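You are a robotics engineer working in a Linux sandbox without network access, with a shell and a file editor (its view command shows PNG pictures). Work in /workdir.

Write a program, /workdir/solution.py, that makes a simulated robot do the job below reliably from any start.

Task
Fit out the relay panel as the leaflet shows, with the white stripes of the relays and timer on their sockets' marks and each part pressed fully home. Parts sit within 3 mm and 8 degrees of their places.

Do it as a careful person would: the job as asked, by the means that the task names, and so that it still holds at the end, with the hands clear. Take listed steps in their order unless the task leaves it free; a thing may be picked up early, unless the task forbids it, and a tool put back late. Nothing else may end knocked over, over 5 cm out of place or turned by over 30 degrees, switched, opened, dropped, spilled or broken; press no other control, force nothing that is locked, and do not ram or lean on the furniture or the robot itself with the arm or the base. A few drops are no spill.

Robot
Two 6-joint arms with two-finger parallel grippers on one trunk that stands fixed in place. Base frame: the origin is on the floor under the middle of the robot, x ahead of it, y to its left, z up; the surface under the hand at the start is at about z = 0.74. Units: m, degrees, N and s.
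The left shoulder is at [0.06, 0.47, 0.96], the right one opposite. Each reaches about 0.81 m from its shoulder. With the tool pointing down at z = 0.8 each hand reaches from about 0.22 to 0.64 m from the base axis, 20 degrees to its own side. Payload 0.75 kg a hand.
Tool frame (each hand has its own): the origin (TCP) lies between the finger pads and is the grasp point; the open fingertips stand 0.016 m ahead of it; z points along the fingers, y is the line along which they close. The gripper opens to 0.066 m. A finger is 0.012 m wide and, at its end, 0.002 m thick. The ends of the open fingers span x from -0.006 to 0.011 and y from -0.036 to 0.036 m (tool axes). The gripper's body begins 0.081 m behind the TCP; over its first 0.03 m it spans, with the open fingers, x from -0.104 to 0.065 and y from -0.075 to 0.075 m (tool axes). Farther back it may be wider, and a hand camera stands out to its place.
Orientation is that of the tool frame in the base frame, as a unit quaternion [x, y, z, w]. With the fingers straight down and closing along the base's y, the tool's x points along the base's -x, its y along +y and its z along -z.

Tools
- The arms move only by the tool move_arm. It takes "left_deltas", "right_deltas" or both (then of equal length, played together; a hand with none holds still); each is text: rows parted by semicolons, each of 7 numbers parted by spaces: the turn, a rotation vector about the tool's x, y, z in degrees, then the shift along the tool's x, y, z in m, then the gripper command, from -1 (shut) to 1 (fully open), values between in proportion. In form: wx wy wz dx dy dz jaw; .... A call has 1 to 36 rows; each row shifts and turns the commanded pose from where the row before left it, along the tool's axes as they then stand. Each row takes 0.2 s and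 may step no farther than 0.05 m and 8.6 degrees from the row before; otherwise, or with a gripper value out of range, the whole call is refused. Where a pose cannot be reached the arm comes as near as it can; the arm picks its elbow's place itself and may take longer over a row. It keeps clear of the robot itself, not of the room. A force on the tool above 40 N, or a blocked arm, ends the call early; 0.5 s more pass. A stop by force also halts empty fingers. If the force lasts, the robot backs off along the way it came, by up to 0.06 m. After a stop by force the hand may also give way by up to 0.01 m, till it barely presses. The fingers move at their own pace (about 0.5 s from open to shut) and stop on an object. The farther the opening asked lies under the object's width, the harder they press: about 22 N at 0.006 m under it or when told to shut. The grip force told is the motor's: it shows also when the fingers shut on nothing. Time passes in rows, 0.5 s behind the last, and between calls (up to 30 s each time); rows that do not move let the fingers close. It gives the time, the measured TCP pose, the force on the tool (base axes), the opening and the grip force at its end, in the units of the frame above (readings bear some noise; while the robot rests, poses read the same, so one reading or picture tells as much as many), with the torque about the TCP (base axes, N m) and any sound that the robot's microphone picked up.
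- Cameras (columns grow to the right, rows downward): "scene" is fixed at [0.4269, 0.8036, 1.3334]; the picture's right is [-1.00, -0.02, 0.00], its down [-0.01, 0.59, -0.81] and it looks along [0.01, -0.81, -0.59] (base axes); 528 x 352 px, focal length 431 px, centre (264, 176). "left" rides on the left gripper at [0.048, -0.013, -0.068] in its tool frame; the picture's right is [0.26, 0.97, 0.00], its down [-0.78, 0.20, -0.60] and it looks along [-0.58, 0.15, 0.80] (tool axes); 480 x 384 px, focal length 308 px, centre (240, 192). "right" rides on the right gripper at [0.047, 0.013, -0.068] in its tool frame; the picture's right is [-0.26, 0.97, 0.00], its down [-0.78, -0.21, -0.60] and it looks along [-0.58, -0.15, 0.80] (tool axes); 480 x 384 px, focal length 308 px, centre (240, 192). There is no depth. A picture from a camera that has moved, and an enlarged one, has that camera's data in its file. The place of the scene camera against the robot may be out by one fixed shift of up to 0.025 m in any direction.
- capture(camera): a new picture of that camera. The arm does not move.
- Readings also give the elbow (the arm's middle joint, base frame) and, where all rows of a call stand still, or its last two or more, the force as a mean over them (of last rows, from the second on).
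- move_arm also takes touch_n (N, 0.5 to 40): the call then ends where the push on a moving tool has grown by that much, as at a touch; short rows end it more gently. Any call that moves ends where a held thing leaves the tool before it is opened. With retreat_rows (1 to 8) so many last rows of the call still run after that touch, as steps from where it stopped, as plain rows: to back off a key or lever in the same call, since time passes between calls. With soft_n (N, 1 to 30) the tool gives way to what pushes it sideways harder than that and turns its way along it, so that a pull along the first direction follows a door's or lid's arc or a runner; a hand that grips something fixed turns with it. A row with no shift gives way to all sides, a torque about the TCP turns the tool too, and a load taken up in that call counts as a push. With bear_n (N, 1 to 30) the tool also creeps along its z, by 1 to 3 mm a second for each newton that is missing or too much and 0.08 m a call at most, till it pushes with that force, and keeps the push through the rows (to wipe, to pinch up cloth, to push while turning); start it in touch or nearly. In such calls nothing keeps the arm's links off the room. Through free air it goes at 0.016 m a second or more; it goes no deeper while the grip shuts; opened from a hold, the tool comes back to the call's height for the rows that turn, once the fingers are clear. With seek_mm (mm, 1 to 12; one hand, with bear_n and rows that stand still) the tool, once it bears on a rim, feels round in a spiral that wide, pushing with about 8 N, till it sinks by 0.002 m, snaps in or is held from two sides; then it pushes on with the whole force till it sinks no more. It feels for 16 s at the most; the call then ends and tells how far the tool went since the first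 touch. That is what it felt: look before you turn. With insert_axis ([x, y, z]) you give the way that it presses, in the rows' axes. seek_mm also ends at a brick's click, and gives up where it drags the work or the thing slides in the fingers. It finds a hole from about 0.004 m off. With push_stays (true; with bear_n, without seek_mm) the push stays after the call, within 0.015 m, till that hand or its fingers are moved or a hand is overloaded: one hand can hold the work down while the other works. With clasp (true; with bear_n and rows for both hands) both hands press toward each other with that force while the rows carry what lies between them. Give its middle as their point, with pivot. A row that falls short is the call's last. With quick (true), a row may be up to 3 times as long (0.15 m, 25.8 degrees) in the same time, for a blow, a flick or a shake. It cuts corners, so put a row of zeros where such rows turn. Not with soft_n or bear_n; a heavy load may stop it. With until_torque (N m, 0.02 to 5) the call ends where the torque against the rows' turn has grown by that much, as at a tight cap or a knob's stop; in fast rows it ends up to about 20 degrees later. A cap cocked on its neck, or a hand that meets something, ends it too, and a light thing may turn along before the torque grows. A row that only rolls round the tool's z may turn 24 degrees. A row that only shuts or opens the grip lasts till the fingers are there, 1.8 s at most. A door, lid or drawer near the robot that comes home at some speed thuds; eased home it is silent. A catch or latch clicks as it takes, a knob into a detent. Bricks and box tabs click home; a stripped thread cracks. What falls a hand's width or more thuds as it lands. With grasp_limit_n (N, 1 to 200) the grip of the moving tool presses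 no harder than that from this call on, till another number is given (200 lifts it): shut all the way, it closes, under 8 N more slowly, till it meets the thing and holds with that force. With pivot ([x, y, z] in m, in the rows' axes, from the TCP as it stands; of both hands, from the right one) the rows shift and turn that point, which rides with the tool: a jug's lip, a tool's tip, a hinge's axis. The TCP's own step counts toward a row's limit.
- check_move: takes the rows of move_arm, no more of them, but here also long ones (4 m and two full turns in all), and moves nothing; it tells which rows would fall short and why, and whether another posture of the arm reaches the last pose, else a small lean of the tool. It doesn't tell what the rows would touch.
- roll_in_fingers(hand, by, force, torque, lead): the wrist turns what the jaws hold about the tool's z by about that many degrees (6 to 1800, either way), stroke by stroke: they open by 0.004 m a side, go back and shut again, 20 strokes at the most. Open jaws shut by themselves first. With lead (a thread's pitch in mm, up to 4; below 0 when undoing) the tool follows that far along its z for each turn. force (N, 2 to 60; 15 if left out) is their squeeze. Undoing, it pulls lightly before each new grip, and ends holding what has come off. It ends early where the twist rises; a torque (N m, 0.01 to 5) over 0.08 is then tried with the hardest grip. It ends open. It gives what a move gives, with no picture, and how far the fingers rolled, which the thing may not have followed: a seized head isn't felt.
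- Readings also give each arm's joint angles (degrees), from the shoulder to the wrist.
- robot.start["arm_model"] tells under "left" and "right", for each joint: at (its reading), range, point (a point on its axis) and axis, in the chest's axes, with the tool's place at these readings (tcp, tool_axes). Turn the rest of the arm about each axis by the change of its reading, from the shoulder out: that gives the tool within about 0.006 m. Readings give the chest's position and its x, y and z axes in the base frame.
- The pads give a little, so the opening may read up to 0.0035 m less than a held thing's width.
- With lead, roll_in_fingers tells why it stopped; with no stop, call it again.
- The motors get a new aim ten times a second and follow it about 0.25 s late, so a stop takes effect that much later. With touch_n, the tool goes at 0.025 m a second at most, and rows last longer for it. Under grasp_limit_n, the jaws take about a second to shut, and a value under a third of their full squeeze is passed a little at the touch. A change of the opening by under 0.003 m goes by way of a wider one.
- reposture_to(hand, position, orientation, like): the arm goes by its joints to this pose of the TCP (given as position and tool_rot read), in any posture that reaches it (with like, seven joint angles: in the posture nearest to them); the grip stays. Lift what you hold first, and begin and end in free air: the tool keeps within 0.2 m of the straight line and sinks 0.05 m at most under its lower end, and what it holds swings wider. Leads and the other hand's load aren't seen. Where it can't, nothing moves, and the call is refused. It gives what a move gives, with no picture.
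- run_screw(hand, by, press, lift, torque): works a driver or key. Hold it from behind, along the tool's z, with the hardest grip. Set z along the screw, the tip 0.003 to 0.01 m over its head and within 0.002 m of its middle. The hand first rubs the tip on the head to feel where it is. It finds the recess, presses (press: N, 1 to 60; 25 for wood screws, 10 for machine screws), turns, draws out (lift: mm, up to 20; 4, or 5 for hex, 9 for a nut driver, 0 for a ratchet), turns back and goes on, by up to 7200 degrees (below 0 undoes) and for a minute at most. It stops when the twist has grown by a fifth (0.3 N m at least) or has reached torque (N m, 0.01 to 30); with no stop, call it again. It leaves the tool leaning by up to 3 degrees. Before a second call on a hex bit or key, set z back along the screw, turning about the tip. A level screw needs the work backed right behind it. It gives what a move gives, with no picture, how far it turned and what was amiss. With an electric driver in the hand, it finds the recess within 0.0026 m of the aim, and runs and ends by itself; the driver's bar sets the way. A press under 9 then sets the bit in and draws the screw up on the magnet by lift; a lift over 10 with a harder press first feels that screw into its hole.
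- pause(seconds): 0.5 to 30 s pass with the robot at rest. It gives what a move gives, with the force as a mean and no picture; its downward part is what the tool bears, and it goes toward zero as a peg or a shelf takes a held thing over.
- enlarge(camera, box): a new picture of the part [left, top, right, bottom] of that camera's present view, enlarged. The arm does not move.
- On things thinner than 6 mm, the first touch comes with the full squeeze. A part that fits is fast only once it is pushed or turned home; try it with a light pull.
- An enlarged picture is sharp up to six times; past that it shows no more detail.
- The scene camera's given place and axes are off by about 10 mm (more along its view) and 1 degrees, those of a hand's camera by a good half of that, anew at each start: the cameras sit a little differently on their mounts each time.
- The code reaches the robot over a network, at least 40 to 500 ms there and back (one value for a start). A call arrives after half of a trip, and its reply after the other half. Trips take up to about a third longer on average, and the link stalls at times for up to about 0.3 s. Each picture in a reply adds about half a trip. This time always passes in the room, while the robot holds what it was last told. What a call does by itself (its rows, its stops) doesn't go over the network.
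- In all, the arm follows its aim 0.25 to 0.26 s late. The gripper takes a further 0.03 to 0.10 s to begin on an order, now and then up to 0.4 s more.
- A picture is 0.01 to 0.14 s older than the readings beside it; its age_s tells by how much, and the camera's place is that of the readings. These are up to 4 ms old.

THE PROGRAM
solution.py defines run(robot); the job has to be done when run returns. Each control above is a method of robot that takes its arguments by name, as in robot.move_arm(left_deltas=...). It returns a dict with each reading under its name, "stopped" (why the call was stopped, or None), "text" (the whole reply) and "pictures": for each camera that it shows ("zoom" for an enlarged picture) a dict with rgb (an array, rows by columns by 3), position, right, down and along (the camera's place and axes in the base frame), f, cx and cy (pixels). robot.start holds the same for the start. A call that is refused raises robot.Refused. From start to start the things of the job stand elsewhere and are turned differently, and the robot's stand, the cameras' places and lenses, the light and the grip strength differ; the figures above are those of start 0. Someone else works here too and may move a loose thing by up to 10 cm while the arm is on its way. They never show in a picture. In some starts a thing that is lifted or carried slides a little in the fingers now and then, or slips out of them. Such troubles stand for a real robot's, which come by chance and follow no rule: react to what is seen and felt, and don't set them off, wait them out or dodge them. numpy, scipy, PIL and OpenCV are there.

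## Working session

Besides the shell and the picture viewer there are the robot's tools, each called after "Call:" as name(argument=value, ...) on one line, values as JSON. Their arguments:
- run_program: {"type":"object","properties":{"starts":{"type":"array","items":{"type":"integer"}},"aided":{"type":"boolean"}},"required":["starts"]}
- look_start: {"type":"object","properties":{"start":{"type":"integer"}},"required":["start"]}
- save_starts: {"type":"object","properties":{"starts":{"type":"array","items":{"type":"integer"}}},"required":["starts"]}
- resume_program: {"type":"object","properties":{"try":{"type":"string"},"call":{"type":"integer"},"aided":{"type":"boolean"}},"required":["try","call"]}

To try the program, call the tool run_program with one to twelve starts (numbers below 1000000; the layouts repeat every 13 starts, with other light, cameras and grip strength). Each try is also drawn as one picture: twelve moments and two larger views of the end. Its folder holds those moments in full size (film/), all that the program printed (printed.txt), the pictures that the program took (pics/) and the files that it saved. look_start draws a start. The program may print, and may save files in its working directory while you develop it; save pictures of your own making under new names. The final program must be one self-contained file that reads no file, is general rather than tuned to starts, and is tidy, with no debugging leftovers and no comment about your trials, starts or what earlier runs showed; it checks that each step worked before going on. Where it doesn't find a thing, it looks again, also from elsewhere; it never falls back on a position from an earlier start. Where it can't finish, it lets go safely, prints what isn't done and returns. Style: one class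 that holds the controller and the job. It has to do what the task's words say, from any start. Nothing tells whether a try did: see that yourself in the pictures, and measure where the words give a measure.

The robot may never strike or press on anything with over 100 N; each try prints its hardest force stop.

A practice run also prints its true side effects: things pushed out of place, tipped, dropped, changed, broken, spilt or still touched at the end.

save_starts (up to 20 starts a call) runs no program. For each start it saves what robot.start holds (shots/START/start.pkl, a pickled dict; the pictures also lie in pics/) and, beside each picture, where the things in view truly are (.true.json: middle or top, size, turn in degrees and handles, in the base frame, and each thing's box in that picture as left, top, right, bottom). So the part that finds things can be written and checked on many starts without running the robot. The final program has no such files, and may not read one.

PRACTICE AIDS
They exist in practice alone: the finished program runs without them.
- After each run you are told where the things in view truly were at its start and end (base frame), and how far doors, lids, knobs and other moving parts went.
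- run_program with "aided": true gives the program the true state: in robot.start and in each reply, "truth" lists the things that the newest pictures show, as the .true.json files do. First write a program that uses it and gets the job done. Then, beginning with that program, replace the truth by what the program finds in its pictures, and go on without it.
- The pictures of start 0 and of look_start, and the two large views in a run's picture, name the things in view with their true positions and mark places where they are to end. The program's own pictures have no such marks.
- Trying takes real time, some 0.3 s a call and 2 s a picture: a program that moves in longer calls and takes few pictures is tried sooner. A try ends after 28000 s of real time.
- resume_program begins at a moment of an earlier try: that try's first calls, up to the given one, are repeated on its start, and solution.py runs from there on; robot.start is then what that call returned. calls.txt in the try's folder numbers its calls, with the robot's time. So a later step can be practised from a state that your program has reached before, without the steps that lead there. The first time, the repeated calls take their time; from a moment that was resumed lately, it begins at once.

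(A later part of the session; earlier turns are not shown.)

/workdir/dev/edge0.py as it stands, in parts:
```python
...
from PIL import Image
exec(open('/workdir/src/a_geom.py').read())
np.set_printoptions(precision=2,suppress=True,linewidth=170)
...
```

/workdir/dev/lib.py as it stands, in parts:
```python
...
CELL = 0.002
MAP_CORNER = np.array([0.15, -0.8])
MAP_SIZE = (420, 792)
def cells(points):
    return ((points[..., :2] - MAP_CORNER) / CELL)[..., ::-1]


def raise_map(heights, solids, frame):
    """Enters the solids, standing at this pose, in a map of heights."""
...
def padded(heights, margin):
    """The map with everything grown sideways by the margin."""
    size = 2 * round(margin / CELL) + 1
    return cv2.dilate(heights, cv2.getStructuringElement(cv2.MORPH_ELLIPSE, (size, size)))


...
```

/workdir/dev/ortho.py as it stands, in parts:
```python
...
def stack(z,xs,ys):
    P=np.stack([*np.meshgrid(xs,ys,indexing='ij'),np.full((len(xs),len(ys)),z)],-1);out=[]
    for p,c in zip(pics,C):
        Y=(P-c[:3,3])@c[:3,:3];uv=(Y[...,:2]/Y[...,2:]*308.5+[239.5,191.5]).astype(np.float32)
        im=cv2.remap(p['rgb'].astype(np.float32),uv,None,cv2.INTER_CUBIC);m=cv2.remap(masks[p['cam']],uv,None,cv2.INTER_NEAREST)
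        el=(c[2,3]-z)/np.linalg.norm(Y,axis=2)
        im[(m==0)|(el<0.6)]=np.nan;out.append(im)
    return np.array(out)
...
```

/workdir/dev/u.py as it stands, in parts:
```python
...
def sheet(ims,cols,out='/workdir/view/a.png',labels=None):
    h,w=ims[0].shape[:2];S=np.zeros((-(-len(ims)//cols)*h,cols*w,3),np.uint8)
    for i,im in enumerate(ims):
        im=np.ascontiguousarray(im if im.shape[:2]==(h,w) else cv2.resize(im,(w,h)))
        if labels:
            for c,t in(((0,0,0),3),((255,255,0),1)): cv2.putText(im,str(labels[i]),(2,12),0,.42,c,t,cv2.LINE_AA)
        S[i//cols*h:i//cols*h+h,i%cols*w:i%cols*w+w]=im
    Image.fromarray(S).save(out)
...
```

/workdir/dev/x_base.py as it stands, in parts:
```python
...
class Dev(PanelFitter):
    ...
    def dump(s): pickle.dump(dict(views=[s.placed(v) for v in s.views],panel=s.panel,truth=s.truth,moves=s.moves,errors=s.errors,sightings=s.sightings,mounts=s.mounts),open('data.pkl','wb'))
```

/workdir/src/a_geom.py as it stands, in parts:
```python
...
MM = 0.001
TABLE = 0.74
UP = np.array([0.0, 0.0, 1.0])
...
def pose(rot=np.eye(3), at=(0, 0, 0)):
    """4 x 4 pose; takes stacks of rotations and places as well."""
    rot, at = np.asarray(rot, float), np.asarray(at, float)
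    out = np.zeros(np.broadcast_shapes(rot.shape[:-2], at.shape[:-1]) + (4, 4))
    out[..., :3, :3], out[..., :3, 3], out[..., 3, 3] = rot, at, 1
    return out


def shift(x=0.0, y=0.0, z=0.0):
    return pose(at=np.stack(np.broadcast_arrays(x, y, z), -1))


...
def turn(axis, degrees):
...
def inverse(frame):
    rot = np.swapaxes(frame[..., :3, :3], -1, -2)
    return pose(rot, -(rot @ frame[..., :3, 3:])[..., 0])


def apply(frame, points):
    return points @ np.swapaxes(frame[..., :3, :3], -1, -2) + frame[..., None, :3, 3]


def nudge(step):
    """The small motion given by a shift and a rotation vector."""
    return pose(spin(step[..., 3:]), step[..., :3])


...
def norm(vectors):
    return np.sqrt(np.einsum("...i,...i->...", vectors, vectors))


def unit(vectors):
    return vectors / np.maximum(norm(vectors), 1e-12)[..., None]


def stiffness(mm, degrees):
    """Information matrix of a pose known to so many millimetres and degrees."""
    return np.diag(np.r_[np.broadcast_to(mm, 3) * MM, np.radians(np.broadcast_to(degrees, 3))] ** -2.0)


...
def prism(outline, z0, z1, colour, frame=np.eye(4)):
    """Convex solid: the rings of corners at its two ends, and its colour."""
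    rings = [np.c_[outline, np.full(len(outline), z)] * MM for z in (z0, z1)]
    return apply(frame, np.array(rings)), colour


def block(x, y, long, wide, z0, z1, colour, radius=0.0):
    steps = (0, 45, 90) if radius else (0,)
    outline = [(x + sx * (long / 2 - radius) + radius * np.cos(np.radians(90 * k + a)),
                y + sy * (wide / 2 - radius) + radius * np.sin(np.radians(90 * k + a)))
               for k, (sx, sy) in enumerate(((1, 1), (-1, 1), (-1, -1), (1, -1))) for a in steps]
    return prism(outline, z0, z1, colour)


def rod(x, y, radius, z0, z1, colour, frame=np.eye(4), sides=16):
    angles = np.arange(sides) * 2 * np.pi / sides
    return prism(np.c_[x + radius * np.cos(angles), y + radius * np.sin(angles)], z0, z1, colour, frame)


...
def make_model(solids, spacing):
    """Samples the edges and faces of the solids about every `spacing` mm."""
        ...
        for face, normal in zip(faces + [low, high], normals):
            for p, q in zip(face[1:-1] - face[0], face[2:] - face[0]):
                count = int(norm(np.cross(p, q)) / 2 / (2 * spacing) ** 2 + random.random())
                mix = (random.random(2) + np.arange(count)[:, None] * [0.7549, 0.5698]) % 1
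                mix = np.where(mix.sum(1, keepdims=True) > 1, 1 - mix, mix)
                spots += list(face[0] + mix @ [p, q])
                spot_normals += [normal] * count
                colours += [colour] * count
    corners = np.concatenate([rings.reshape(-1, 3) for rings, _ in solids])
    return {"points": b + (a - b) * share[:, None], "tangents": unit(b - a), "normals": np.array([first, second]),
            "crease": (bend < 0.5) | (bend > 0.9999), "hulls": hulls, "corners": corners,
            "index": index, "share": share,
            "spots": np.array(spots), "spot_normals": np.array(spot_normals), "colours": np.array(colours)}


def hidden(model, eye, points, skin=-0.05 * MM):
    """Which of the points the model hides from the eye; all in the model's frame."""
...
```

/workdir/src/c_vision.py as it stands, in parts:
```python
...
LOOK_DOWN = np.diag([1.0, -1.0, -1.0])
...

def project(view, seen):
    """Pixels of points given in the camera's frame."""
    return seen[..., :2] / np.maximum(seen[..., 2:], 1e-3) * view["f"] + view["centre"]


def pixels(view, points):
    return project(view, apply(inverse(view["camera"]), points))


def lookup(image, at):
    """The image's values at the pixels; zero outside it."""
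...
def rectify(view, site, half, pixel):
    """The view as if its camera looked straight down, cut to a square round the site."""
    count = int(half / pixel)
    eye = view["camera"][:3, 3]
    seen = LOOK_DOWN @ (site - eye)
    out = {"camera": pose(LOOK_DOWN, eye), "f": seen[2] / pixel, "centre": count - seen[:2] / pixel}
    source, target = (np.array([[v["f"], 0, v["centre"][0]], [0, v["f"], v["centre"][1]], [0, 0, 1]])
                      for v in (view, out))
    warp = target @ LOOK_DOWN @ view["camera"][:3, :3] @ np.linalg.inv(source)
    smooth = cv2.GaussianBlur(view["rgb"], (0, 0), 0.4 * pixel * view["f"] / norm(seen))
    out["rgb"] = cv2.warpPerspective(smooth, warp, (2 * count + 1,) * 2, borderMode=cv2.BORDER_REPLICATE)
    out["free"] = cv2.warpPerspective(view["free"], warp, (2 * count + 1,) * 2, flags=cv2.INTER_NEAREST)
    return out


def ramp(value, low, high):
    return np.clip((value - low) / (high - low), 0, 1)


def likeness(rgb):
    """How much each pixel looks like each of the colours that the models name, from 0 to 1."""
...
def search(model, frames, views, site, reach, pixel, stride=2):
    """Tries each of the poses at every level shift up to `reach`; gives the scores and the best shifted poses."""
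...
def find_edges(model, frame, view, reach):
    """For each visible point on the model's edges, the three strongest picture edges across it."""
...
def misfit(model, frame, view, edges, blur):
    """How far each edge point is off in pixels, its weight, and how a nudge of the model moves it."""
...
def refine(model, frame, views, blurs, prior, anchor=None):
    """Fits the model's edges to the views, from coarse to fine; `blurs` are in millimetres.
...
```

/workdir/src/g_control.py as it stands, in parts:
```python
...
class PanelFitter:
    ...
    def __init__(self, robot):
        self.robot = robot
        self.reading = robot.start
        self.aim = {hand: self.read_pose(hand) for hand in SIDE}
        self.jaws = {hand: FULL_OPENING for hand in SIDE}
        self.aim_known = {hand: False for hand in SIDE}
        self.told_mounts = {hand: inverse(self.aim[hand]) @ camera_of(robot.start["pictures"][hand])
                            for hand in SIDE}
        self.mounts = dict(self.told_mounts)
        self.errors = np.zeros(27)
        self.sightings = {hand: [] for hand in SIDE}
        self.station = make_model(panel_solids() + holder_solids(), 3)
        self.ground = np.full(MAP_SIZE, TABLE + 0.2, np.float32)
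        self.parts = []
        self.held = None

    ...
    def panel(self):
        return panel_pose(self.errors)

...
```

View /workdir/view/a.png

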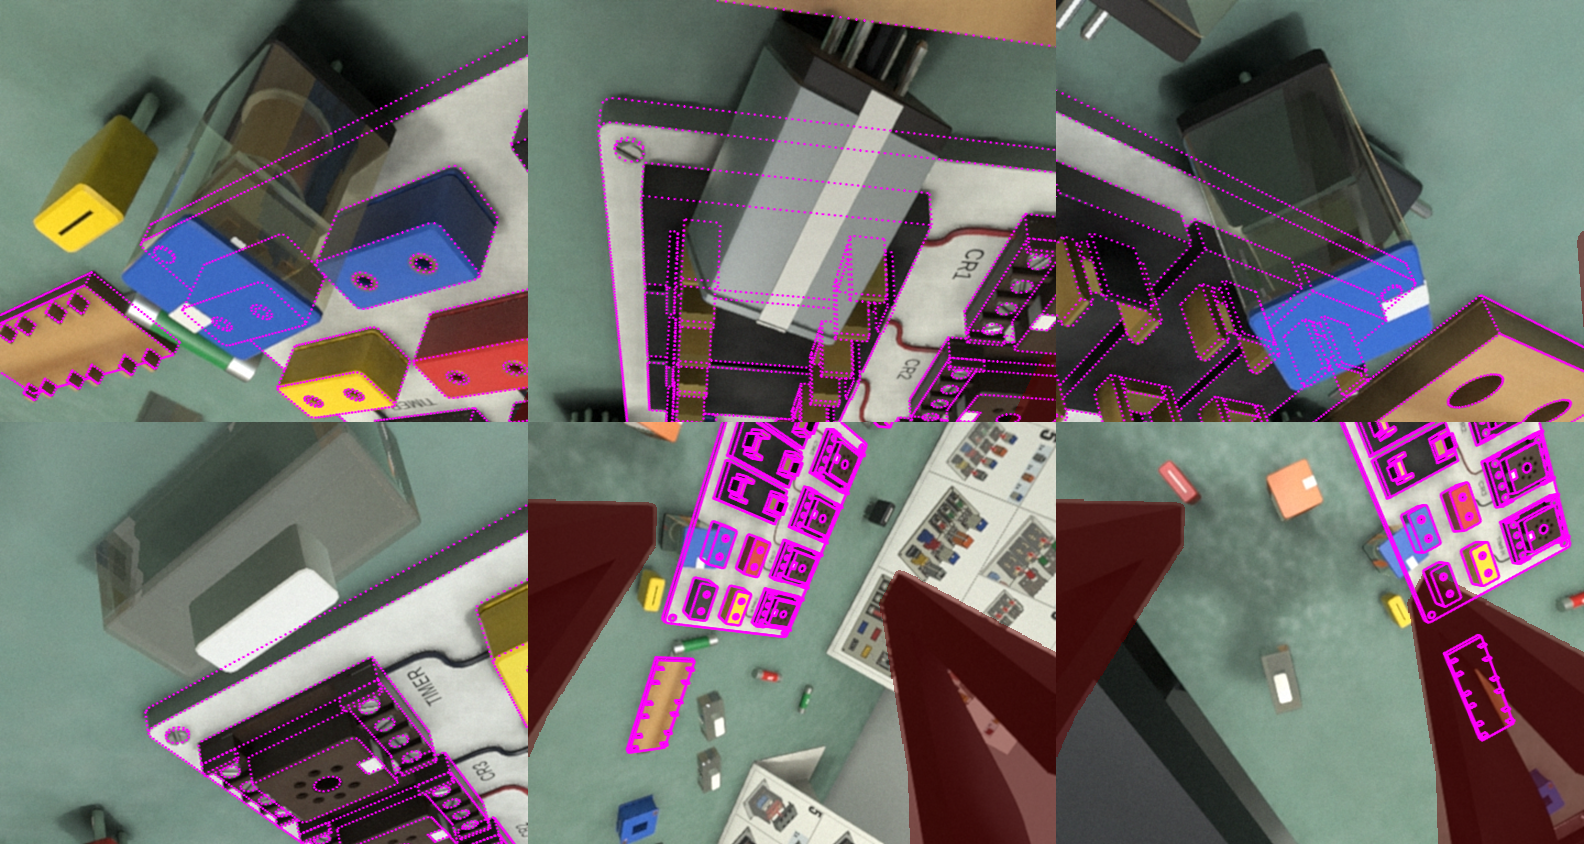

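```bash
cd /workdir; cat > src/b_models.py <<'E'


# ---------------------------------------------------------------- the things of the job
# The panel's x points away from the robot. A part's frame is that of its seat on the panel.

ALONG_X = turn("y", 90)
FUSE_SEATS = [(-42, 102), (-42, 62), (-42, 22)]
PLUG_SEATS = {"red": (-18, -36), "yellow": (-18, -96), "blue": (-62, -36), "black": (-62, -96)}
RELAY_SEATS = [(50, 93), (50, 31), (50, -31), (50, -93)]
RELAY_RESTS = [(x, y) for x in (-61, 5) for y in (202, 268)]
PLUG_RESTS = [(80, y) for y in (174, 218, 262, 306)]
HOLDER_TOP = 17


def panel_solids():
    solids = [block(0, 0, 176, 262, 0, 6.8, "white", 3)]
    solids += [rod(81 * a, 124 * b, 3.4, 6.8, 8, "steel") for a in (-1, 1) for b in (-1, 1)]
    for x, y in RELAY_SEATS:
        solids += [block(x, y, 58, 46.2, 7, 15, "black"), block(x, y, 34.6, 33, 15, 24.2, "black", 1.5),
                   block(x - 14.7, y, 5.9, 7.7, 24.2, 24.4, "white"), rod(x, y, 4.1, 24.2, 24.3, "black")]
        for side in (-1, 1):
            solids += [block(x + side * 23.1, y + end, 11.7, 1.6, 15, 18.5, "black") for end in (-22.4, 22.4)]
            solids += [rod(x + side * 23.2, y + 11.13 * (k - 1.5), 2.9, 17.1, 17.2, "steel") for k in range(4)]
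    for x, y in FUSE_SEATS:
        solids.append(block(x, y, 71.6, 35.7, 7, 17, "black"))
        for side in (-1, 1):
            solids += [block(x + side * 21, y, 8.9, 13.9, 17, 21.7, "brass"),
                       block(x + side * 27.9, y, 1.9, 11.8, 17, 33.8, "black")]
            solids += [block(x + side * 21, y + jaw, 8.9, 3.1, 17, 34.2, "brass") for jaw in (-9.3, 9.3)]
    for colour, (x, y) in PLUG_SEATS.items():
        solids.append(block(x, y, 19.8, 39.8, 7, 24.6, colour, 2))
        for pin in (-9.5, 9.5):
            solids += [rod(x, y + pin, 3.3, 24.9, 25, "brass"), rod(x, y + pin, 1.95, 25, 25.1, "black")]
    return solids


def holder_solids():
    """The wooden holders that are screwed down beside the panel."""
    solids = [block(-28, 235, 124, 124, 0, HOLDER_TOP, "wood"), block(80, 240, 44, 164, 0, HOLDER_TOP, "wood"),
              block(-60, -240, 44, 128, 0, 6.3, "wood")]
    solids += [rod(x, y, 11.8, HOLDER_TOP, HOLDER_TOP + 0.1, "clear") for x, y in RELAY_RESTS]
    solids += [block(x, y, 25.6, 5.6, HOLDER_TOP, HOLDER_TOP + 0.1, "black") for x, y in PLUG_RESTS]
    return solids + [block(-60 + x, -240 + y + side, 6.4, 2, 6.3, 12, "wood")
                     for x in (-18, 18) for y in (-46, 0, 46) for side in (-9, 9)]


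def fuse_solids(colour):
    return [rod(0, 0, 6.85, -15.6, 15.6, colour, ALONG_X), rod(0, 0, 7.18, 15.6, 25.35, "steel", ALONG_X),
            rod(0, 0, 7.18, -25.35, -15.6, "steel", ALONG_X)]


def cover_solids(colour):
    return [block(0, 0, 64, 27.9, 0, 23.3, colour), block(0, 0, 30, 12, 23.3, 35.3, colour, 2.5),
            block(0, 0, 30, 12, 35.3, 35.4, "white", 2.5)]


def plug_solids(colour):
    return [block(0, 0, 13, 31, 0, 22.1, colour, 2.5),
            block(0, 0, 1.6, 19, 22.1, 22.2, "black" if colour == "yellow" else "white"),
            rod(0, -9.5, 1.9, -15.3, 0, "steel", sides=8), rod(0, 9.5, 1.9, -15.3, 0, "steel", sides=8)]


def relay_solids(colour):
    """A relay, or with a grey case the timer. The pins come last."""
    stripe = np.array([(0.3, -3.55), (50.8, -3.55), (50.8, 3.55), (0.3, 3.55)])
    solids = [block(0, 0, 32.8, 32.8, 0, 5.1, "black", 2),
              block(0, 0, 32.7, 32.7, 5.1, 49.2, "clear" if colour == "blue" else colour, 1.5),
              block(0, 0, 32.8, 32.8, 49.2, 50.8, colour, 1.5), block(-12.2, 0, 9.3, 7.1, 50.8, 51, "white"),
              prism(stripe, 16.6, 16.8, "steel", turn("y", -90)), rod(0, 0, 3.85, -12.8, 0, "black", sides=8)]
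    if colour == "grey":
        solids.append(rod(3.8, 0, 9.2, 50.8, 55, "black"))
    return solids + [rod(8.6 * np.cos(angle), 8.6 * np.sin(angle), 1.35, -10.8, 0, "steel", sides=6)
                     for angle in np.radians(np.arange(22.5, 360, 45))]


def finger_solids(opening):
    """The tapering ends of the two fingers and then their shafts, in the tool's frame."""
    def ring(x0, x1, y0, y1, z):
        return [(x0, y0, z), (x1, y0, z), (x1, y1, z), (x0, y1, z)]

    rings = np.array([ring(-29, 28, 4.3, 29, -50), ring(-17.8, 16.7, 4.3, 21.2, -28), ring(-2, 8, 0, 1.75, 16)])
    rings = rings * MM + [0, opening / 2, 0]
    return [(piece, "black") for pair in (rings[1:], rings[:2]) for piece in (pair, pair[:, ::-1] * [1, -1, 1])]


STATION = panel_solids() + holder_solids()
SHAPES = {"fuse": fuse_solids, "cover": cover_solids, "plug": plug_solids, "relay": relay_solids}


@functools.cache
def rough_panel():
    model = make_model(panel_solids(), 9)
    open_above = ~hidden(model, 9 * UP, model["spots"] + model["spot_normals"] * 1e-4)
    return {**model, **{name: model[name][open_above] for name in ("spots", "spot_normals", "colours")}}


@functools.cache
def kind_of(shape, colour):
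    """What is known of one kind of part."""
    solids = SHAPES[shape](colour)
    fine = make_model(solids, 1.2)
    return {"shape": shape, "colour": colour, "solids": solids, "fine": fine,
            "rough": make_model(solids[:-8] if shape == "relay" else solids, 3),
            "middle": (fine["corners"].min(0) + fine["corners"].max(0)) / 2}


def middle_of(part):
    return apply(part["pose"], part["kind"]["middle"][None])[0]
E
python3 - <<'E'
p='/workdir/src/a_geom.py';s=open(p).read()
s=s.replace('''    corners = np.concatenate([rings.reshape(-1, 3) for rings, _ in solids])
''','''    spots, spot_normals, colours = np.array(spots), np.array(spot_normals), np.array(colours)
    bare = np.all([((spots + spot_normals * 1e-4) @ hull[0].T > hull[1]).any(1) for hull in hulls], 0)
    corners = np.concatenate([rings.reshape(-1, 3) for rings, _ in solids])
''').replace('''"spots": np.array(spots), "spot_normals": np.array(spot_normals), "colours": np.array(colours)}''','''"spots": spots[bare], "spot_normals": spot_normals[bare], "colours": colours[bare]}''')
s=s.replace('''def nudge(step):''','''def combined(*stacks):
    """Every product of one pose from each stack."""
    return functools.reduce(lambda a, b: (a.reshape(-1, 1, 4, 4) @ b).reshape(-1, 4, 4), stacks)


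def nudge(step):''')
open(p,'w').write(s)
p='/workdir/src/g_control.py';s=open(p).read()
s=s.replace("panel_solids() + holder_solids()","STATION");open(p,'w').write(s)
E
cat > src/e_find.py <<'E'


# ---------------------------------------------------------------- finding the parts

LEVELS = np.array([1, 7, 13, 20, 28, 37, 48, 62, 80, 105, 140, 190, 270]) * MM
COARSE = 2
SIGNS = ("red", "green", "blue", "yellow", "orange", "grey", "black")


def ground_plan(step=1):
    return np.moveaxis(np.mgrid[:MAP_SIZE[0]:step, :MAP_SIZE[1]:step], 0, -1) * CELL + MAP_CORNER


def cast_votes(views):
    """For points over the bench: how many views show bare bench behind them, and what share shows each colour."""
    plan = ground_plan(COARSE)
    votes = np.zeros((len(LEVELS), *plan.shape[:2], len(SIGNS) + 2), np.uint16)
    for view in views:
        like = likeness(cv2.GaussianBlur(view["rgb"], (0, 0), 1.0))
        layers = [like[name] for name in SIGNS] + [like["mat"] + like["wood"] * (1 - like["yellow"]), view["free"]]
        layers = (np.dstack(layers) * view["free"][..., None] * 100).astype(np.uint8)
        layers = [np.ascontiguousarray(three) for three in np.dsplit(layers, 3)]
        for level, tally in zip(LEVELS, votes):
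            to_bench = np.array([[0, CELL * COARSE, MAP_CORNER[0]], [CELL * COARSE, 0, MAP_CORNER[1]],
                                 [0, 0, TABLE + level], [0, 0, 1]])
            if view["camera"][2, 3] > TABLE + level + 0.02:
                warp = lens(view) @ inverse(view["camera"])[:3] @ to_bench
                tally += np.dstack([cv2.warpPerspective(three, warp, plan.shape[1::-1], flags=cv2.WARP_INVERSE_MAP)
                                    for three in layers])
    seen = votes[..., -1] + np.float32(70)
    return votes[..., -2] / np.float32(100), {name: votes[..., k] / seen for k, name in enumerate(SIGNS)}


def clutter_of(bare):
    """Map of how high things may stand, where no bare bench was seen.

    The tall things, the leaflets, lean away from the robot, and nothing stands before the bench's edge.
    """
    filled = np.cumprod(bare < 1.2, 0).sum(0)
    heights = np.where(filled > 0, LEVELS[np.minimum(filled, len(LEVELS) - 1)], 0).astype(np.float32)
    heights[:np.argmax((filled == 0).mean(1) > 0.25) + 5] = 0
    heights = cv2.morphologyEx(heights, cv2.MORPH_OPEN, np.ones((3, 3)))
    heights = cv2.morphologyEx(heights, cv2.MORPH_CLOSE, np.ones((5, 5)))
    for before, row in zip(heights, heights[1:]):
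        np.minimum(row, np.maximum(before, 0.04) + 1.8 * CELL * COARSE, out=row)
    return TABLE + cv2.resize(heights, MAP_SIZE[::-1], interpolation=cv2.INTER_NEAREST)


def sites_of(share, fixed, clutter):
    """Places where something of one colour stands that is neither fixed nor large; the likeliest first."""
    large = cv2.morphologyEx((clutter > TABLE + 0.03).astype(np.uint8), cv2.MORPH_OPEN, np.ones((45, 45)))
    large = cv2.erode(large, np.ones((15, 15))) & (padded(fixed, 0.05) <= TABLE)
    share = share * (TABLE + LEVELS[:, None, None] > padded(fixed, 0.004)[::COARSE, ::COARSE] + 0.005)
    share = np.array([cv2.GaussianBlur(level, (0, 0), 1.0) for level in share]) * (large[::COARSE, ::COARSE] == 0)
    most, plan = share.max(0), ground_plan(COARSE)
    peaks = np.argwhere((most == cv2.dilate(most, np.ones((13, 13)))) & (most > 0.14))
    peaks = sorted(map(tuple, peaks), key=lambda cell: -most[cell])
    return [np.r_[plan[cell], TABLE + LEVELS[share[(slice(None), *cell)].argmax()]] for cell in peaks]


def attitudes(kind, leaning):
    """The ways in which a part may rest on a level surface, or else lean on something."""
    shape, quarters = kind["shape"], turn("z", np.arange(0, 360 if kind["colour"] == "grey" else 180, 90))
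    if shape == "fuse":
        ways = turn("y", np.array([-30, -15, 15, 30, 90] if leaning else [0]))
    elif leaning:
        ways = combined(turn("y", np.array([-120, -105, -90, -75, -60, -42, -20, 20, 42, 60, 75, 90, 105, 120])),
                        turn("z", np.arange(0, 90 if shape == "relay" else 180, 22.5)))
    else:
        ways = np.concatenate([quarters[::2], turn("y", [180]), combined(turn("y", np.array([-90, 90])), quarters)])
    return combined(turn("z", np.arange(0, 180, 12)), ways, pose(at=-kind["middle"]))


def lowest(kind, frames):
    return apply(frames, kind["fine"]["corners"])[..., 2].min(-1)


def best_views(views, site, count):
    """The views that show a place nearest, most fully and from different sides."""
    around = site + 0.03 * turn("z", np.arange(0, 360, 45))[:, :3, 0]
    eyes = np.array([view["camera"][:3, 3] - site for view in views])
    shown = np.array([lookup(view["free"], pixels(view, around)).mean() for view in views])
    worth = (shown > 0.5) * shown ** 2 * unit(eyes)[:, 2] * np.minimum([v["f"] for v in views] / norm(eyes), 1500)
    chosen = []
    while len(chosen) < count and worth.max() > 100:
        best = worth.argmax()
        chosen.append(views[best])
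        worth = worth * (0.6 + 0.4 * ramp(norm(unit(eyes) - unit(eyes[best])), 0, 0.5))
        worth[best] = 0
    return chosen


def stripe_evidence(frame, views):
    """For each quarter turn of a relay, how much the views speak for its white mark and stripe being there."""
    spots = np.array([(-12.5, 0, 51)] + [(-16.8, 0, z) for z in (2.5, 12, 22, 32, 42)]) * MM
    normals = np.array([(0, 0, 4.0)] + [(-1, 0, 0)] * 5)
    spots = (spots[:, None] + np.array([-9, -6.5, -1.2, 1.2, 6.5, 9])[:, None] * [0, MM, 0]).reshape(-1, 3)
    frames, evidence = frame @ turn("z", np.arange(0, 360, 90)), np.zeros(4)
    for view in views:
        at = pixels(view, apply(frames, spots)).reshape(4, -1, 3, 2, 2)
        left, middle, right = np.moveaxis(lookup(view["rgb"], at).min(-1).mean(-1), -1, 0)
        eyes = apply(inverse(frames), view["camera"][None, :3, 3])
        sharpness = (unit(eyes) * unit(normals)).sum(-1) * view["f"] / norm(eyes)
        weight = ramp(sharpness, 150, 900) * ramp((unit(eyes) * unit(normals)).sum(-1), 0.2, 0.45) * norm(normals)
        contrast = (middle - np.maximum(left, right)) / (middle + 30)
        evidence += (weight * lookup(view["free"], at).min((-1, -2)) * (contrast.clip(0, 0.25) - 0.07)).sum(1)
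    return evidence


def stripe_side(frame, views):
    """The relay's pose with its stripe on the likeliest side, and by how much that side leads."""
    evidence = stripe_evidence(frame, views)
    return frame @ turn("z", 90 * evidence.argmax()), np.diff(np.sort(evidence))[-1]


def grade(kind, frame, views):
    """How well the views show the part at this pose: edges and colours, from 0 to about 1."""
    model, marks = kind["fine"], []
    for view in views:
        eye = (inverse(frame) @ view["camera"])[:3, 3]
        facing = (unit(eye - model["spots"]) * model["spot_normals"]).sum(1)
        index = np.flatnonzero(facing > 0.1)
        index = index[~hidden(model, eye, model["spots"][index])]
        at = pixels(view, apply(frame, model["spots"][index]))
        weight, like = facing[index] * lookup(view["free"], at), likeness(lookup(view["rgb"], at))
        width = max(0.6 * MM * view["f"] / norm(eye), 0.6)
        edges = find_edges(kind["rough"], frame, view, 2.5 * width)
        if edges and weight.sum() > 0.4 * facing[index].sum():
            groups = [weight * (model["colours"][index] == name) for name in like]
            shares = [group @ like[name] / (group.sum() + 1e-9) for name, group in zip(like, groups)]
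            colour = np.exp(np.average(np.log(np.add(shares, 0.1)), weights=np.sum(groups, 1) ** 0.7))
            marks.append((colour, misfit(kind["rough"], frame, view, edges, width)[1].mean()))
    return np.mean(marks, 0) if marks else np.zeros(2)


def examine(kind, site, views, fixed, leaning, reach=0.02):
    """The best fit of a part of this kind near a site."""
    views = best_views(views, site, 5)
    if not views:
        return None
    ways = attitudes(kind, leaning)
    near = fixed[norm(ground_plan() - site[:2]) < 0.03]
    floors = np.arange(near.min(), np.percentile(near, 70) + 0.003, 0.008)[:2 if leaning else 4]
    frames = combined(shift(*site[:2], floors), shift(z=-lowest(kind, ways)) @ ways)
    scores, frames = search(kind["rough"], frames, views[:4], np.r_[site[:2], floors[0] + 0.02], reach, 0.0018)
    fits, starts = [], []
    for frame in frames[np.argsort(-scores)[:40]]:
        if len(starts) < 3 and all(norm(apply(frame, kind["rough"]["spots"]).mean(0) - mean) + 0.02 * norm(
                frame[:3, 2] - axis) > 0.006 for mean, axis in starts):
            starts.append((apply(frame, kind["rough"]["spots"]).mean(0), frame[:3, 2]))
            frame = refine(kind["rough"], frame, views, (2.5, 1.5, 0.8), stiffness(3, 5))[0]
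            if kind["shape"] == "relay":
                frame = stripe_side(frame, views)[0]
            marks = grade(kind, frame, views)
            fits.append({"kind": kind, "pose": frame, "grade": marks[0] * (marks[1] - 0.2) * 2, "marks": marks})
    return max(fits, key=lambda fit: fit["grade"])
E
python3 - <<'E'
p='/workdir/src/c_vision.py';s=open(p).read()
s=s.replace('''    source, target = (np.array([[v["f"], 0, v["centre"][0]], [0, v["f"], v["centre"][1]], [0, 0, 1]])
                      for v in (view, out))
    warp = target @ LOOK_DOWN @ view["camera"][:3, :3] @ np.linalg.inv(source)
''','''    warp = lens(out) @ LOOK_DOWN @ view["camera"][:3, :3] @ np.linalg.inv(lens(view))
''').replace('''def project(view''','''def lens(view):
    return np.array([[view["f"], 0, view["centre"][0]], [0, view["f"], view["centre"][1]], [0, 0, 1]])


def project(view''')
open(p,'w').write(s)
E
cd dev; cat > mk_survey.py <<'E'
from u import *
O=pickle.load(open('survey.pkl','rb'));os.makedirs('sv',exist_ok=True)
for f in glob.glob('../runs/012*/data.pkl'):
    D=pickle.load(open(f,'rb'));O[f[-11:-9]]=(D['panel'],[v for v in D['views'] if v['tag']=='survey'],list(D['truth'].values()))
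for k,(P,V,T) in O.items():
    for v in V: v['camera']=shift(z=.0012)@v['camera']
    pickle.dump((P,V,T),open(f'sv/{k}.pkl','wb'))
E
python3 mk_survey.py; cat >> u.py <<'E'
def kind_named(n):
    if 'timer' in n: return kind_of('relay','grey')
    if 'fuse cover' in n: return kind_of('cover','grey')
    for s in('fuse','plug','relay'):
        if n.endswith(s): return kind_of(s,n.split()[0])
def truths(P,T):
    d=P[:3,3]-[round((P[0,3]-.03)/.05)*.05+.03,round((P[1,3]-.01)/.05)*.05+.01,.74];out=[]
    for t in T:
        if kind_named(t['name']) and not any(norm(t['centre']+d-o[1])<.01 for o in out): out.append((kind_named(t['name']),t['centre']+d,t))
    return out
E
cat > t_votes.py <<'E'
from u import *
ims=[]
for k in sys.argv[1:]:
    P,V,T=pickle.load(open(f'sv/{k}.pkl','rb'));t=time.time();bare,sh=cast_votes(V);cl=clutter_of(bare);fx=raise_map(np.full(MAP_SIZE,TABLE,np.float32),STATION,P)
    S={c:sites_of(sh[c],fx,cl) for c in SIGNS};print(k,'%.1f'%(time.time()-t),{c:len(s) for c,s in S.items()})
    for kd,p,t in truths(P,T):
        d=norm(np.array(S[kd['colour']]+[[0,0,0]])[:,:2]-p[:2]);print(' ',kd['colour'],kd['shape'],d.argmin(),'%.0f'%(d.min()*1e3),end=';')
    print();im=cv2.applyColorMap((np.sqrt((cl-TABLE).clip(0)/.27)*255).astype(np.uint8),cv2.COLORMAP_BONE)//2+60
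    for c,col in zip(SIGNS,[(255,0,0),(0,255,0),(0,0,255),(255,255,0),(255,128,0),(255,255,255),(0,0,0)]):
        for s in S[c]: cv2.circle(im,tuple(cells(s).astype(int).tolist()),3,col,-1)
    ims.append(im)
sheet(ims,2)
E
python3 t_votes.py 39 40 48 31 32 29
```

```text
39 1.4 {'red': 35, 'green': 6, 'blue': 74, 'yellow': 148, 'orange': 37, 'grey': 4071, 'black': 788}
  blue relay 0 9;  orange relay 1 7;  blue relay 2 3;  grey relay 7 13;  green fuse 0 0;  green fuse 1 8;  red fuse 0 3;  grey cover 1 16;  grey cover 15 15;  grey cover 11 16;  red plug 1 7;  yellow plug 0 4;  blue plug 7 4;  black plug 9 3;
40 1.4 {'red': 31, 'green': 5, 'blue': 56, 'yellow': 30, 'orange': 16, 'grey': 4964, 'black': 395}
  blue relay 16 32;  orange relay 1 26;  blue relay 0 6;  grey relay 2 11;  green fuse 0 4;  green fuse 1 4;  red fuse 1 4;  grey cover 8 5;  grey cover 12 20;  grey cover 105 11;  red plug 0 2;  blue plug 4 2;  black plug 282 14;  yellow plug 0 8;
48 1.4 {'red': 38, 'green': 9, 'blue': 472, 'yellow': 47, 'orange': 118, 'grey': 3885, 'black': 2310}
  blue relay 451 55;  orange relay 0 5;  blue relay 3 7;  grey relay 1 13;  green fuse 1 2;  green fuse 0 7;  red fuse 1 9;  grey cover 86 17;  grey cover 10 21;  grey cover 2 12;  red plug 2 2;  yellow plug 0 11;  blue plug 2 10;  black plug 6 2;
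31 1.4 {'red': 41, 'green': 13, 'blue': 86, 'yellow': 50, 'orange': 28, 'grey': 1005, 'black': 108}
  blue relay 13 11;  orange relay 1 13;  blue relay 23 6;  grey relay 17 17;  green fuse 2 2;  green fuse 1 2;  red fuse 1 2;  grey cover 1 17;  grey cover 2 6;  grey cover 0 4;  red plug 0 4;  yellow plug 3 8;  blue plug 4 9;  black plug 19 37;
32 1.4 {'red': 48, 'green': 14, 'blue': 91, 'yellow': 42, 'orange': 39, 'grey': 602, 'black': 277}
  blue relay 2 7;  orange relay 0 7;  blue relay 1 4;  grey relay 6 12;  green fuse 3 4;  green fuse 1 3;  red fuse 0 6;  grey cover 22 18;  grey cover 0 4;  grey cover 1 18;  red plug 1 6;  yellow plug 0 3;  blue plug 3 4;  black plug 18 3;
29 1.4 {'red': 65, 'green': 12, 'blue': 87, 'yellow': 38, 'orange': 40, 'grey': 2187, 'black': 166}
  blue relay 21 56;  orange relay 0 6;  blue relay 22 36;  grey relay 0 1;  green fuse 5 4;  green fuse 2 5;  red fuse 1 2;  grey cover 2 21;  grey cover 5 7;  grey cover 1 21;  red plug 0 3;  yellow plug 0 2;  blue plug 8 6;  black plug 53 2;
```

View /workdir/view/a.png

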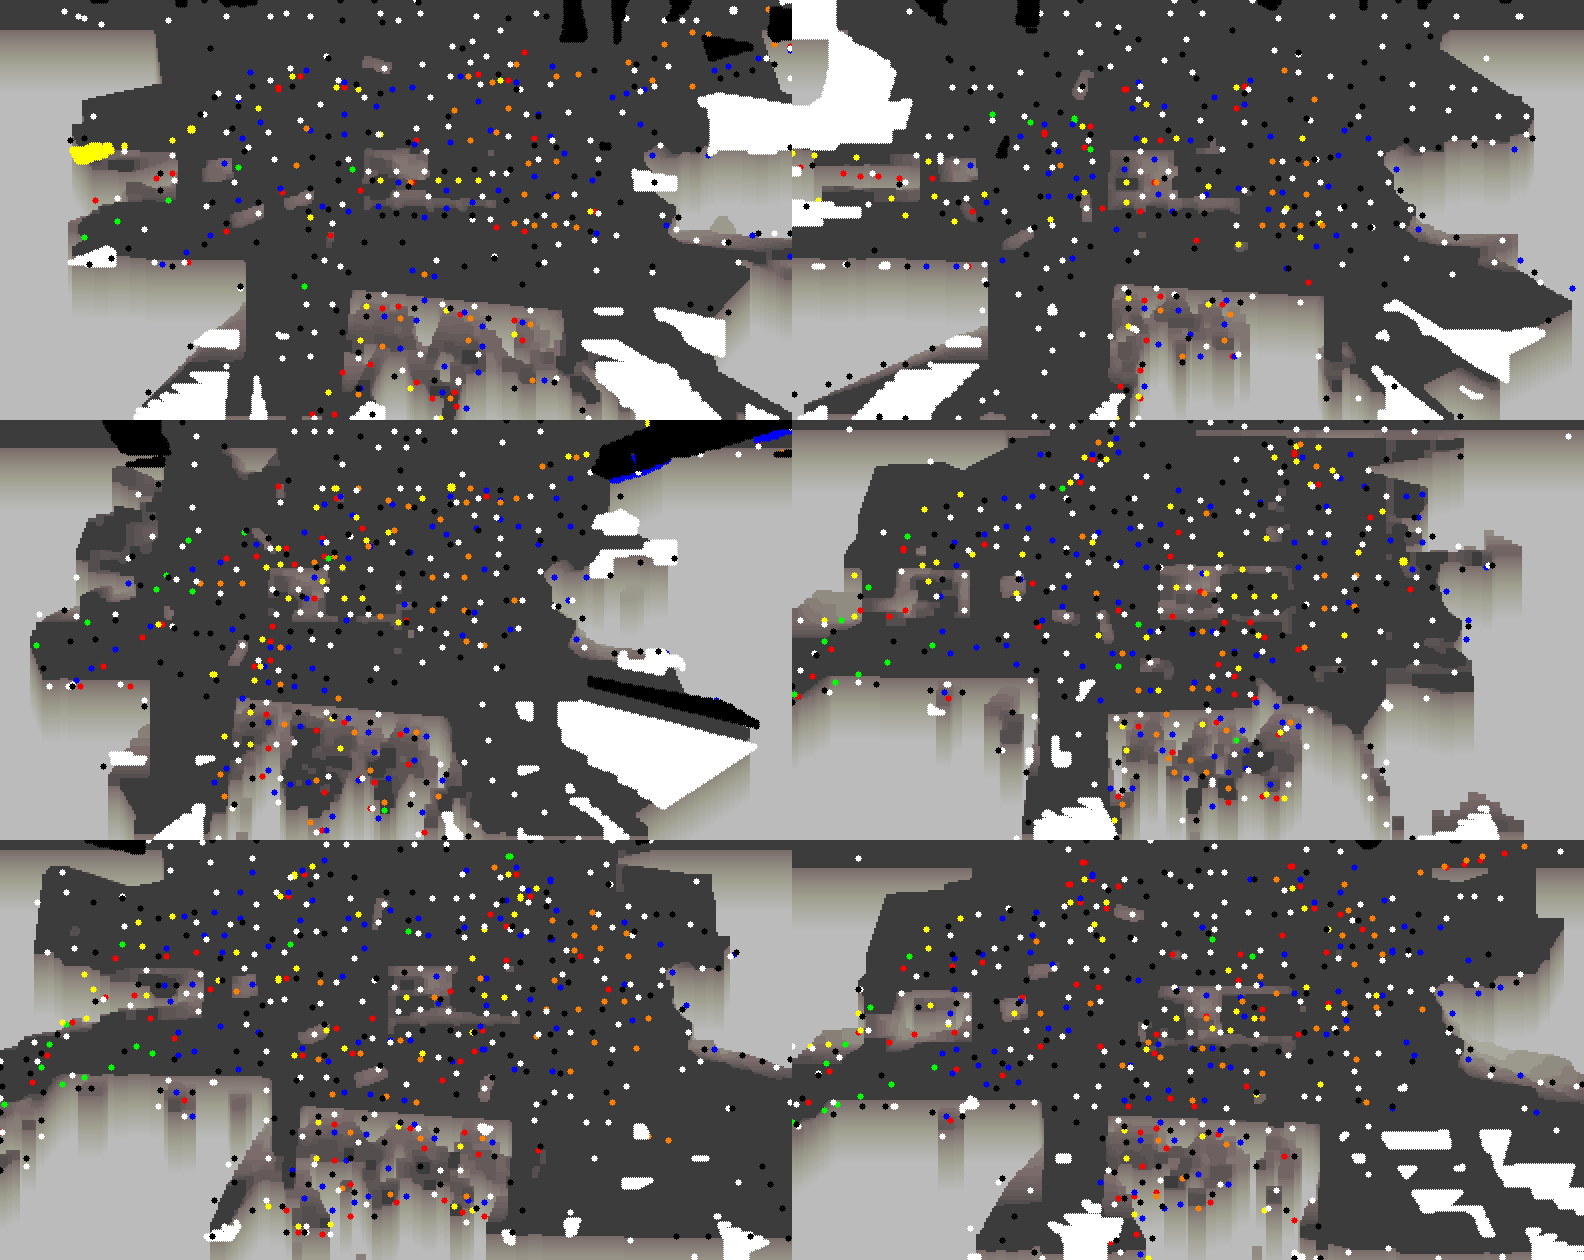

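```bash
cd /workdir; cat > dev/rep.py <<'E'
"""replace(file, name, text): swaps a top-level def or a method by name"""
import re
def put(p,text):
    p='/workdir/src/'+p;s=open(p).read()
    ind=re.match(r'\n*( *)',text).group(1)
    for chunk in re.split(r'\n+(?=%sdef )'%ind,text.strip('\n')):
        name=re.match(r' *def (\w+)',chunk).group(1)
        m=re.search(r'^%sdef %s\(.*?(?=\n+%s[^ \n]|\n*\Z)'%(ind,name,' {0,%d}'%len(ind)),s,re.S|re.M)
        s=s[:m.start()]+chunk+s[m.end():] if m else s.rstrip('\n')+('\n\n' if ind else '\n\n\n')+chunk+'\n'
    open(p,'w').write(s)
def sub(p,*pairs):
    p='/workdir/src/'+p if '/' not in p else p;s=open(p).read()
    for a,b in zip(pairs[::2],pairs[1::2]):
        assert a in s,a
        s=s.replace(a,b)
    open(p,'w').write(s)
E
cd dev; python3 - <<'E'
from rep import *
put('e_find.py','''
def cast_votes(views):
    """For points over the bench: the share of the views that show each colour there, and how many views do."""
    plan = ground_plan(COARSE)
    votes = np.zeros((len(LEVELS), *plan.shape[:2], len(SIGNS) + 1), np.uint16)
    for view in views:
        rgb = cv2.GaussianBlur(view["rgb"], (0, 0), 1.0)
        like = likeness(rgb)
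        busy = cv2.morphologyEx(rgb, cv2.MORPH_GRADIENT, np.ones((5, 5))).max(2) / (rgb.max(2) + 40.0)
        like["thing"] = 1 - (like["mat"] + like["wood"] * (1 - like["yellow"]) * (1 - like["orange"])) * ramp(
            busy, 0.24, 0.12)
        layers = np.dstack([like[name] for name in SIGNS] + [view["free"]]) * view["free"][..., None] * 100
        layers = [np.ascontiguousarray(three, np.uint8) for three in np.dsplit(layers, 3)]
        for level, tally in zip(LEVELS, votes):
            to_bench = np.array([[0, CELL * COARSE, MAP_CORNER[0]], [CELL * COARSE, 0, MAP_CORNER[1]],
                                 [0, 0, TABLE + level], [0, 0, 1]])
            if view["camera"][2, 3] > TABLE + level + 0.02:
                warp = lens(view) @ inverse(view["camera"])[:3] @ to_bench
                tally += np.dstack([cv2.warpPerspective(three, warp, plan.shape[1::-1], flags=cv2.WARP_INVERSE_MAP)
                                    for three in layers])
    seen = votes[..., -1] / np.float32(100)
    return {name: votes[..., k] / (100 * seen + 1e-3) for k, name in enumerate(SIGNS)}, seen


def clutter_of(shares, seen):
    """Map of how high things may stand, where no bare bench was seen.

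    The tall things, the leaflets, lean away from the robot, and nothing stands close before the robot.
    """
    filled = np.cumprod((shares["thing"] > 0.75) | (seen < 1), 0).sum(0)
    heights = np.where(filled > 0, LEVELS[np.minimum(filled, len(LEVELS) - 1)], 0).astype(np.float32)
    heights[ground_plan(COARSE)[..., 0] < np.where(seen[0] < 3, 0.34, BENCH_EDGE + 0.02)] = 0
    heights = cv2.morphologyEx(heights, cv2.MORPH_OPEN, np.ones((3, 3)))
    heights = cv2.morphologyEx(heights, cv2.MORPH_CLOSE, np.ones((3, 3)))
    for before, row in zip(heights, heights[1:]):
        np.minimum(row, np.maximum(before, 0.04) + 1.8 * CELL * COARSE, out=row)
    return TABLE + cv2.resize(heights, MAP_SIZE[::-1], interpolation=cv2.INTER_NEAREST)


def sites_of(shares, seen, fixed):
    """For each colour, places where something stands that is neither fixed nor large; the likeliest first."""
    plan, low = ground_plan(COARSE), LEVELS < 0.07
    large = cv2.blur(np.where(seen[0] < 1, 1, shares["thing"][0]), (21, 21)) > 0.8
    large = cv2.dilate(large.astype(np.uint8), np.ones((11, 11))) & (padded(fixed, 0.05)[::COARSE, ::COARSE] <= TABLE)
    above = TABLE + LEVELS[low, None, None] > padded(fixed, 0.006)[::COARSE, ::COARSE] + 0.005
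    weight = above * (large == 0) * (plan[..., 0] > BENCH_EDGE) * seen[low] / (seen[low] + 1) * (seen[low] > 1.5)
    sites = {}
    for name, share in shares.items():
        share = share[low] * shares["thing"][low]
        share = weight * np.array([cv2.GaussianBlur(one, (0, 0), 1.2) - 0.6 * cv2.blur(one, (25, 25)) for one in share])
        most = share.max(0)
        peaks = np.argwhere((most == cv2.dilate(most, np.ones((13, 13)))) & (most > 0.14))
        sites[name] = [np.r_[plan[row, column], TABLE + LEVELS[share[:, row, column].argmax()]]
                       for row, column in sorted(peaks, key=lambda cell: -most[tuple(cell)])[:40]]
    return sites
''')
sub('e_find.py','"grey", "black")','"grey", "black", "thing")\nBENCH_EDGE = 0.23')
sub('./t_votes.py','bare,sh=cast_votes(V);cl=clutter_of(bare)','sh,seen=cast_votes(V);cl=clutter_of(sh,seen)','{c:sites_of(sh[c],fx,cl) for c in SIGNS}','sites_of(sh,seen,fx)',
"'%.0f'%(d.min()*1e3),end","'%.0f'%(d.min()*1e3),'/',(e:=norm(np.array(S['thing'])[:,:2]-p[:2])).argmin(),'%.0f'%(e.min()*1e3),end","(0,0,0)]","(0,0,0),(255,0,255)]","3,col,-1","*((6,col,1) if c=='thing' else (3,col,-1))","kd['colour'],kd['shape'],","kd['colour'][:3]+kd['shape'][0].upper(),")
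E
python3 t_votes.py 39 40 48 31 32 29
```

```text
39 1.8 {'red': 3, 'green': 2, 'blue': 10, 'yellow': 10, 'orange': 4, 'grey': 40, 'black': 40, 'thing': 40}
  bluR 0 5 / 15 12;  oraR 0 10 / 10 12;  bluR 1 3 / 9 1;  greR 4 8 / 17 16;  greF 0 0 / 13 20;  greF 1 5 / 1 3;  redF 0 3 / 0 3;  greC 1 12 / 4 6;  greC 2 9 / 5 9;  greC 0 5 / 3 5;  redP 1 3 / 2 1;  yelP 0 1 / 11 8;  bluP 3 4 / 7 5;  blaP 0 3 / 6 4;
40 1.6 {'red': 3, 'green': 2, 'blue': 11, 'yellow': 9, 'orange': 4, 'grey': 40, 'black': 31, 'thing': 40}
  bluR 6 32 / 0 20;  oraR 0 26 / 5 2;  bluR 0 6 / 12 9;  greR 4 11 / 23 13;  greF 0 4 / 9 10;  greF 1 4 / 7 8;  redF 1 3 / 2 3;  greC 2 8 / 3 4;  greC 0 20 / 1 20;  greC 3 4 / 6 8;  redP 0 3 / 4 3;  bluP 1 2 / 8 4;  blaP 9 9 / 15 9;  yelP 0 5 / 11 8;
48 1.6 {'red': 3, 'green': 2, 'blue': 8, 'yellow': 6, 'orange': 11, 'grey': 40, 'black': 33, 'thing': 40}
  bluR 4 95 / 7 5;  oraR 8 31 / 39 32;  bluR 1 6 / 17 8;  greR 2 21 / 11 59;  greF 1 2 / 10 10;  greF 0 7 / 1 10;  redF 1 9 / 3 8;  greC 3 13 / 5 13;  greC 1 4 / 2 7;  greC 0 9 / 0 9;  redP 0 2 / 4 7;  yelP 0 7 / 6 3;  bluP 0 5 / 29 13;  blaP 0 6 / 13 8;
31 1.6 {'red': 3, 'green': 3, 'blue': 4, 'yellow': 8, 'orange': 3, 'grey': 40, 'black': 22, 'thing': 40}
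  bluR 1 149 / 16 77;  oraR 0 13 / 11 26;  bluR 3 10 / 30 26;  greR 30 39 / 19 33;  greF 2 2 / 3 6;  greF 1 2 / 7 6;  redF 1 2 / 4 14;  greC 1 8 / 2 8;  greC 3 2 / 8 3;  greC 0 5 / 0 5;  redP 0 4 / 25 12;  yelP 1 12 / 16 14;  bluP 1 4 / 26 20;  blaP 8 156 / 16 82;
32 1.6 {'red': 2, 'green': 4, 'blue': 11, 'yellow': 7, 'orange': 6, 'grey': 40, 'black': 34, 'thing': 40}
  bluR 1 7 / 3 9;  oraR 0 7 / 5 6;  bluR 0 4 / 12 15;  greR 2 6 / 9 19;  greF 2 4 / 4 20;  greF 0 3 / 0 13;  redF 0 2 / 18 90;  greC 0 15 / 2 6;  greC 1 21 / 6 6;  greC 3 18 / 8 18;  redP 1 6 / 10 5;  yelP 0 3 / 18 7;  bluP 2 4 / 1 4;  blaP 4 6 / 13 7;
29 1.6 {'red': 4, 'green': 4, 'blue': 8, 'yellow': 7, 'orange': 9, 'grey': 40, 'black': 36, 'thing': 40}
  bluR 7 33 / 6 12;  oraR 0 6 / 10 4;  bluR 6 36 / 9 29;  greR 4 15 / 18 24;  greF 2 4 / 3 2;  greF 1 5 / 4 1;  redF 1 2 / 0 2;  greC 7 16 / 11 16;  greC 0 3 / 2 4;  greC 1 2 / 5 2;  redP 0 3 / 31 54;  yelP 0 2 / 14 5;  bluP 1 6 / 8 7;  blaP 5 3 / 1 2;
```

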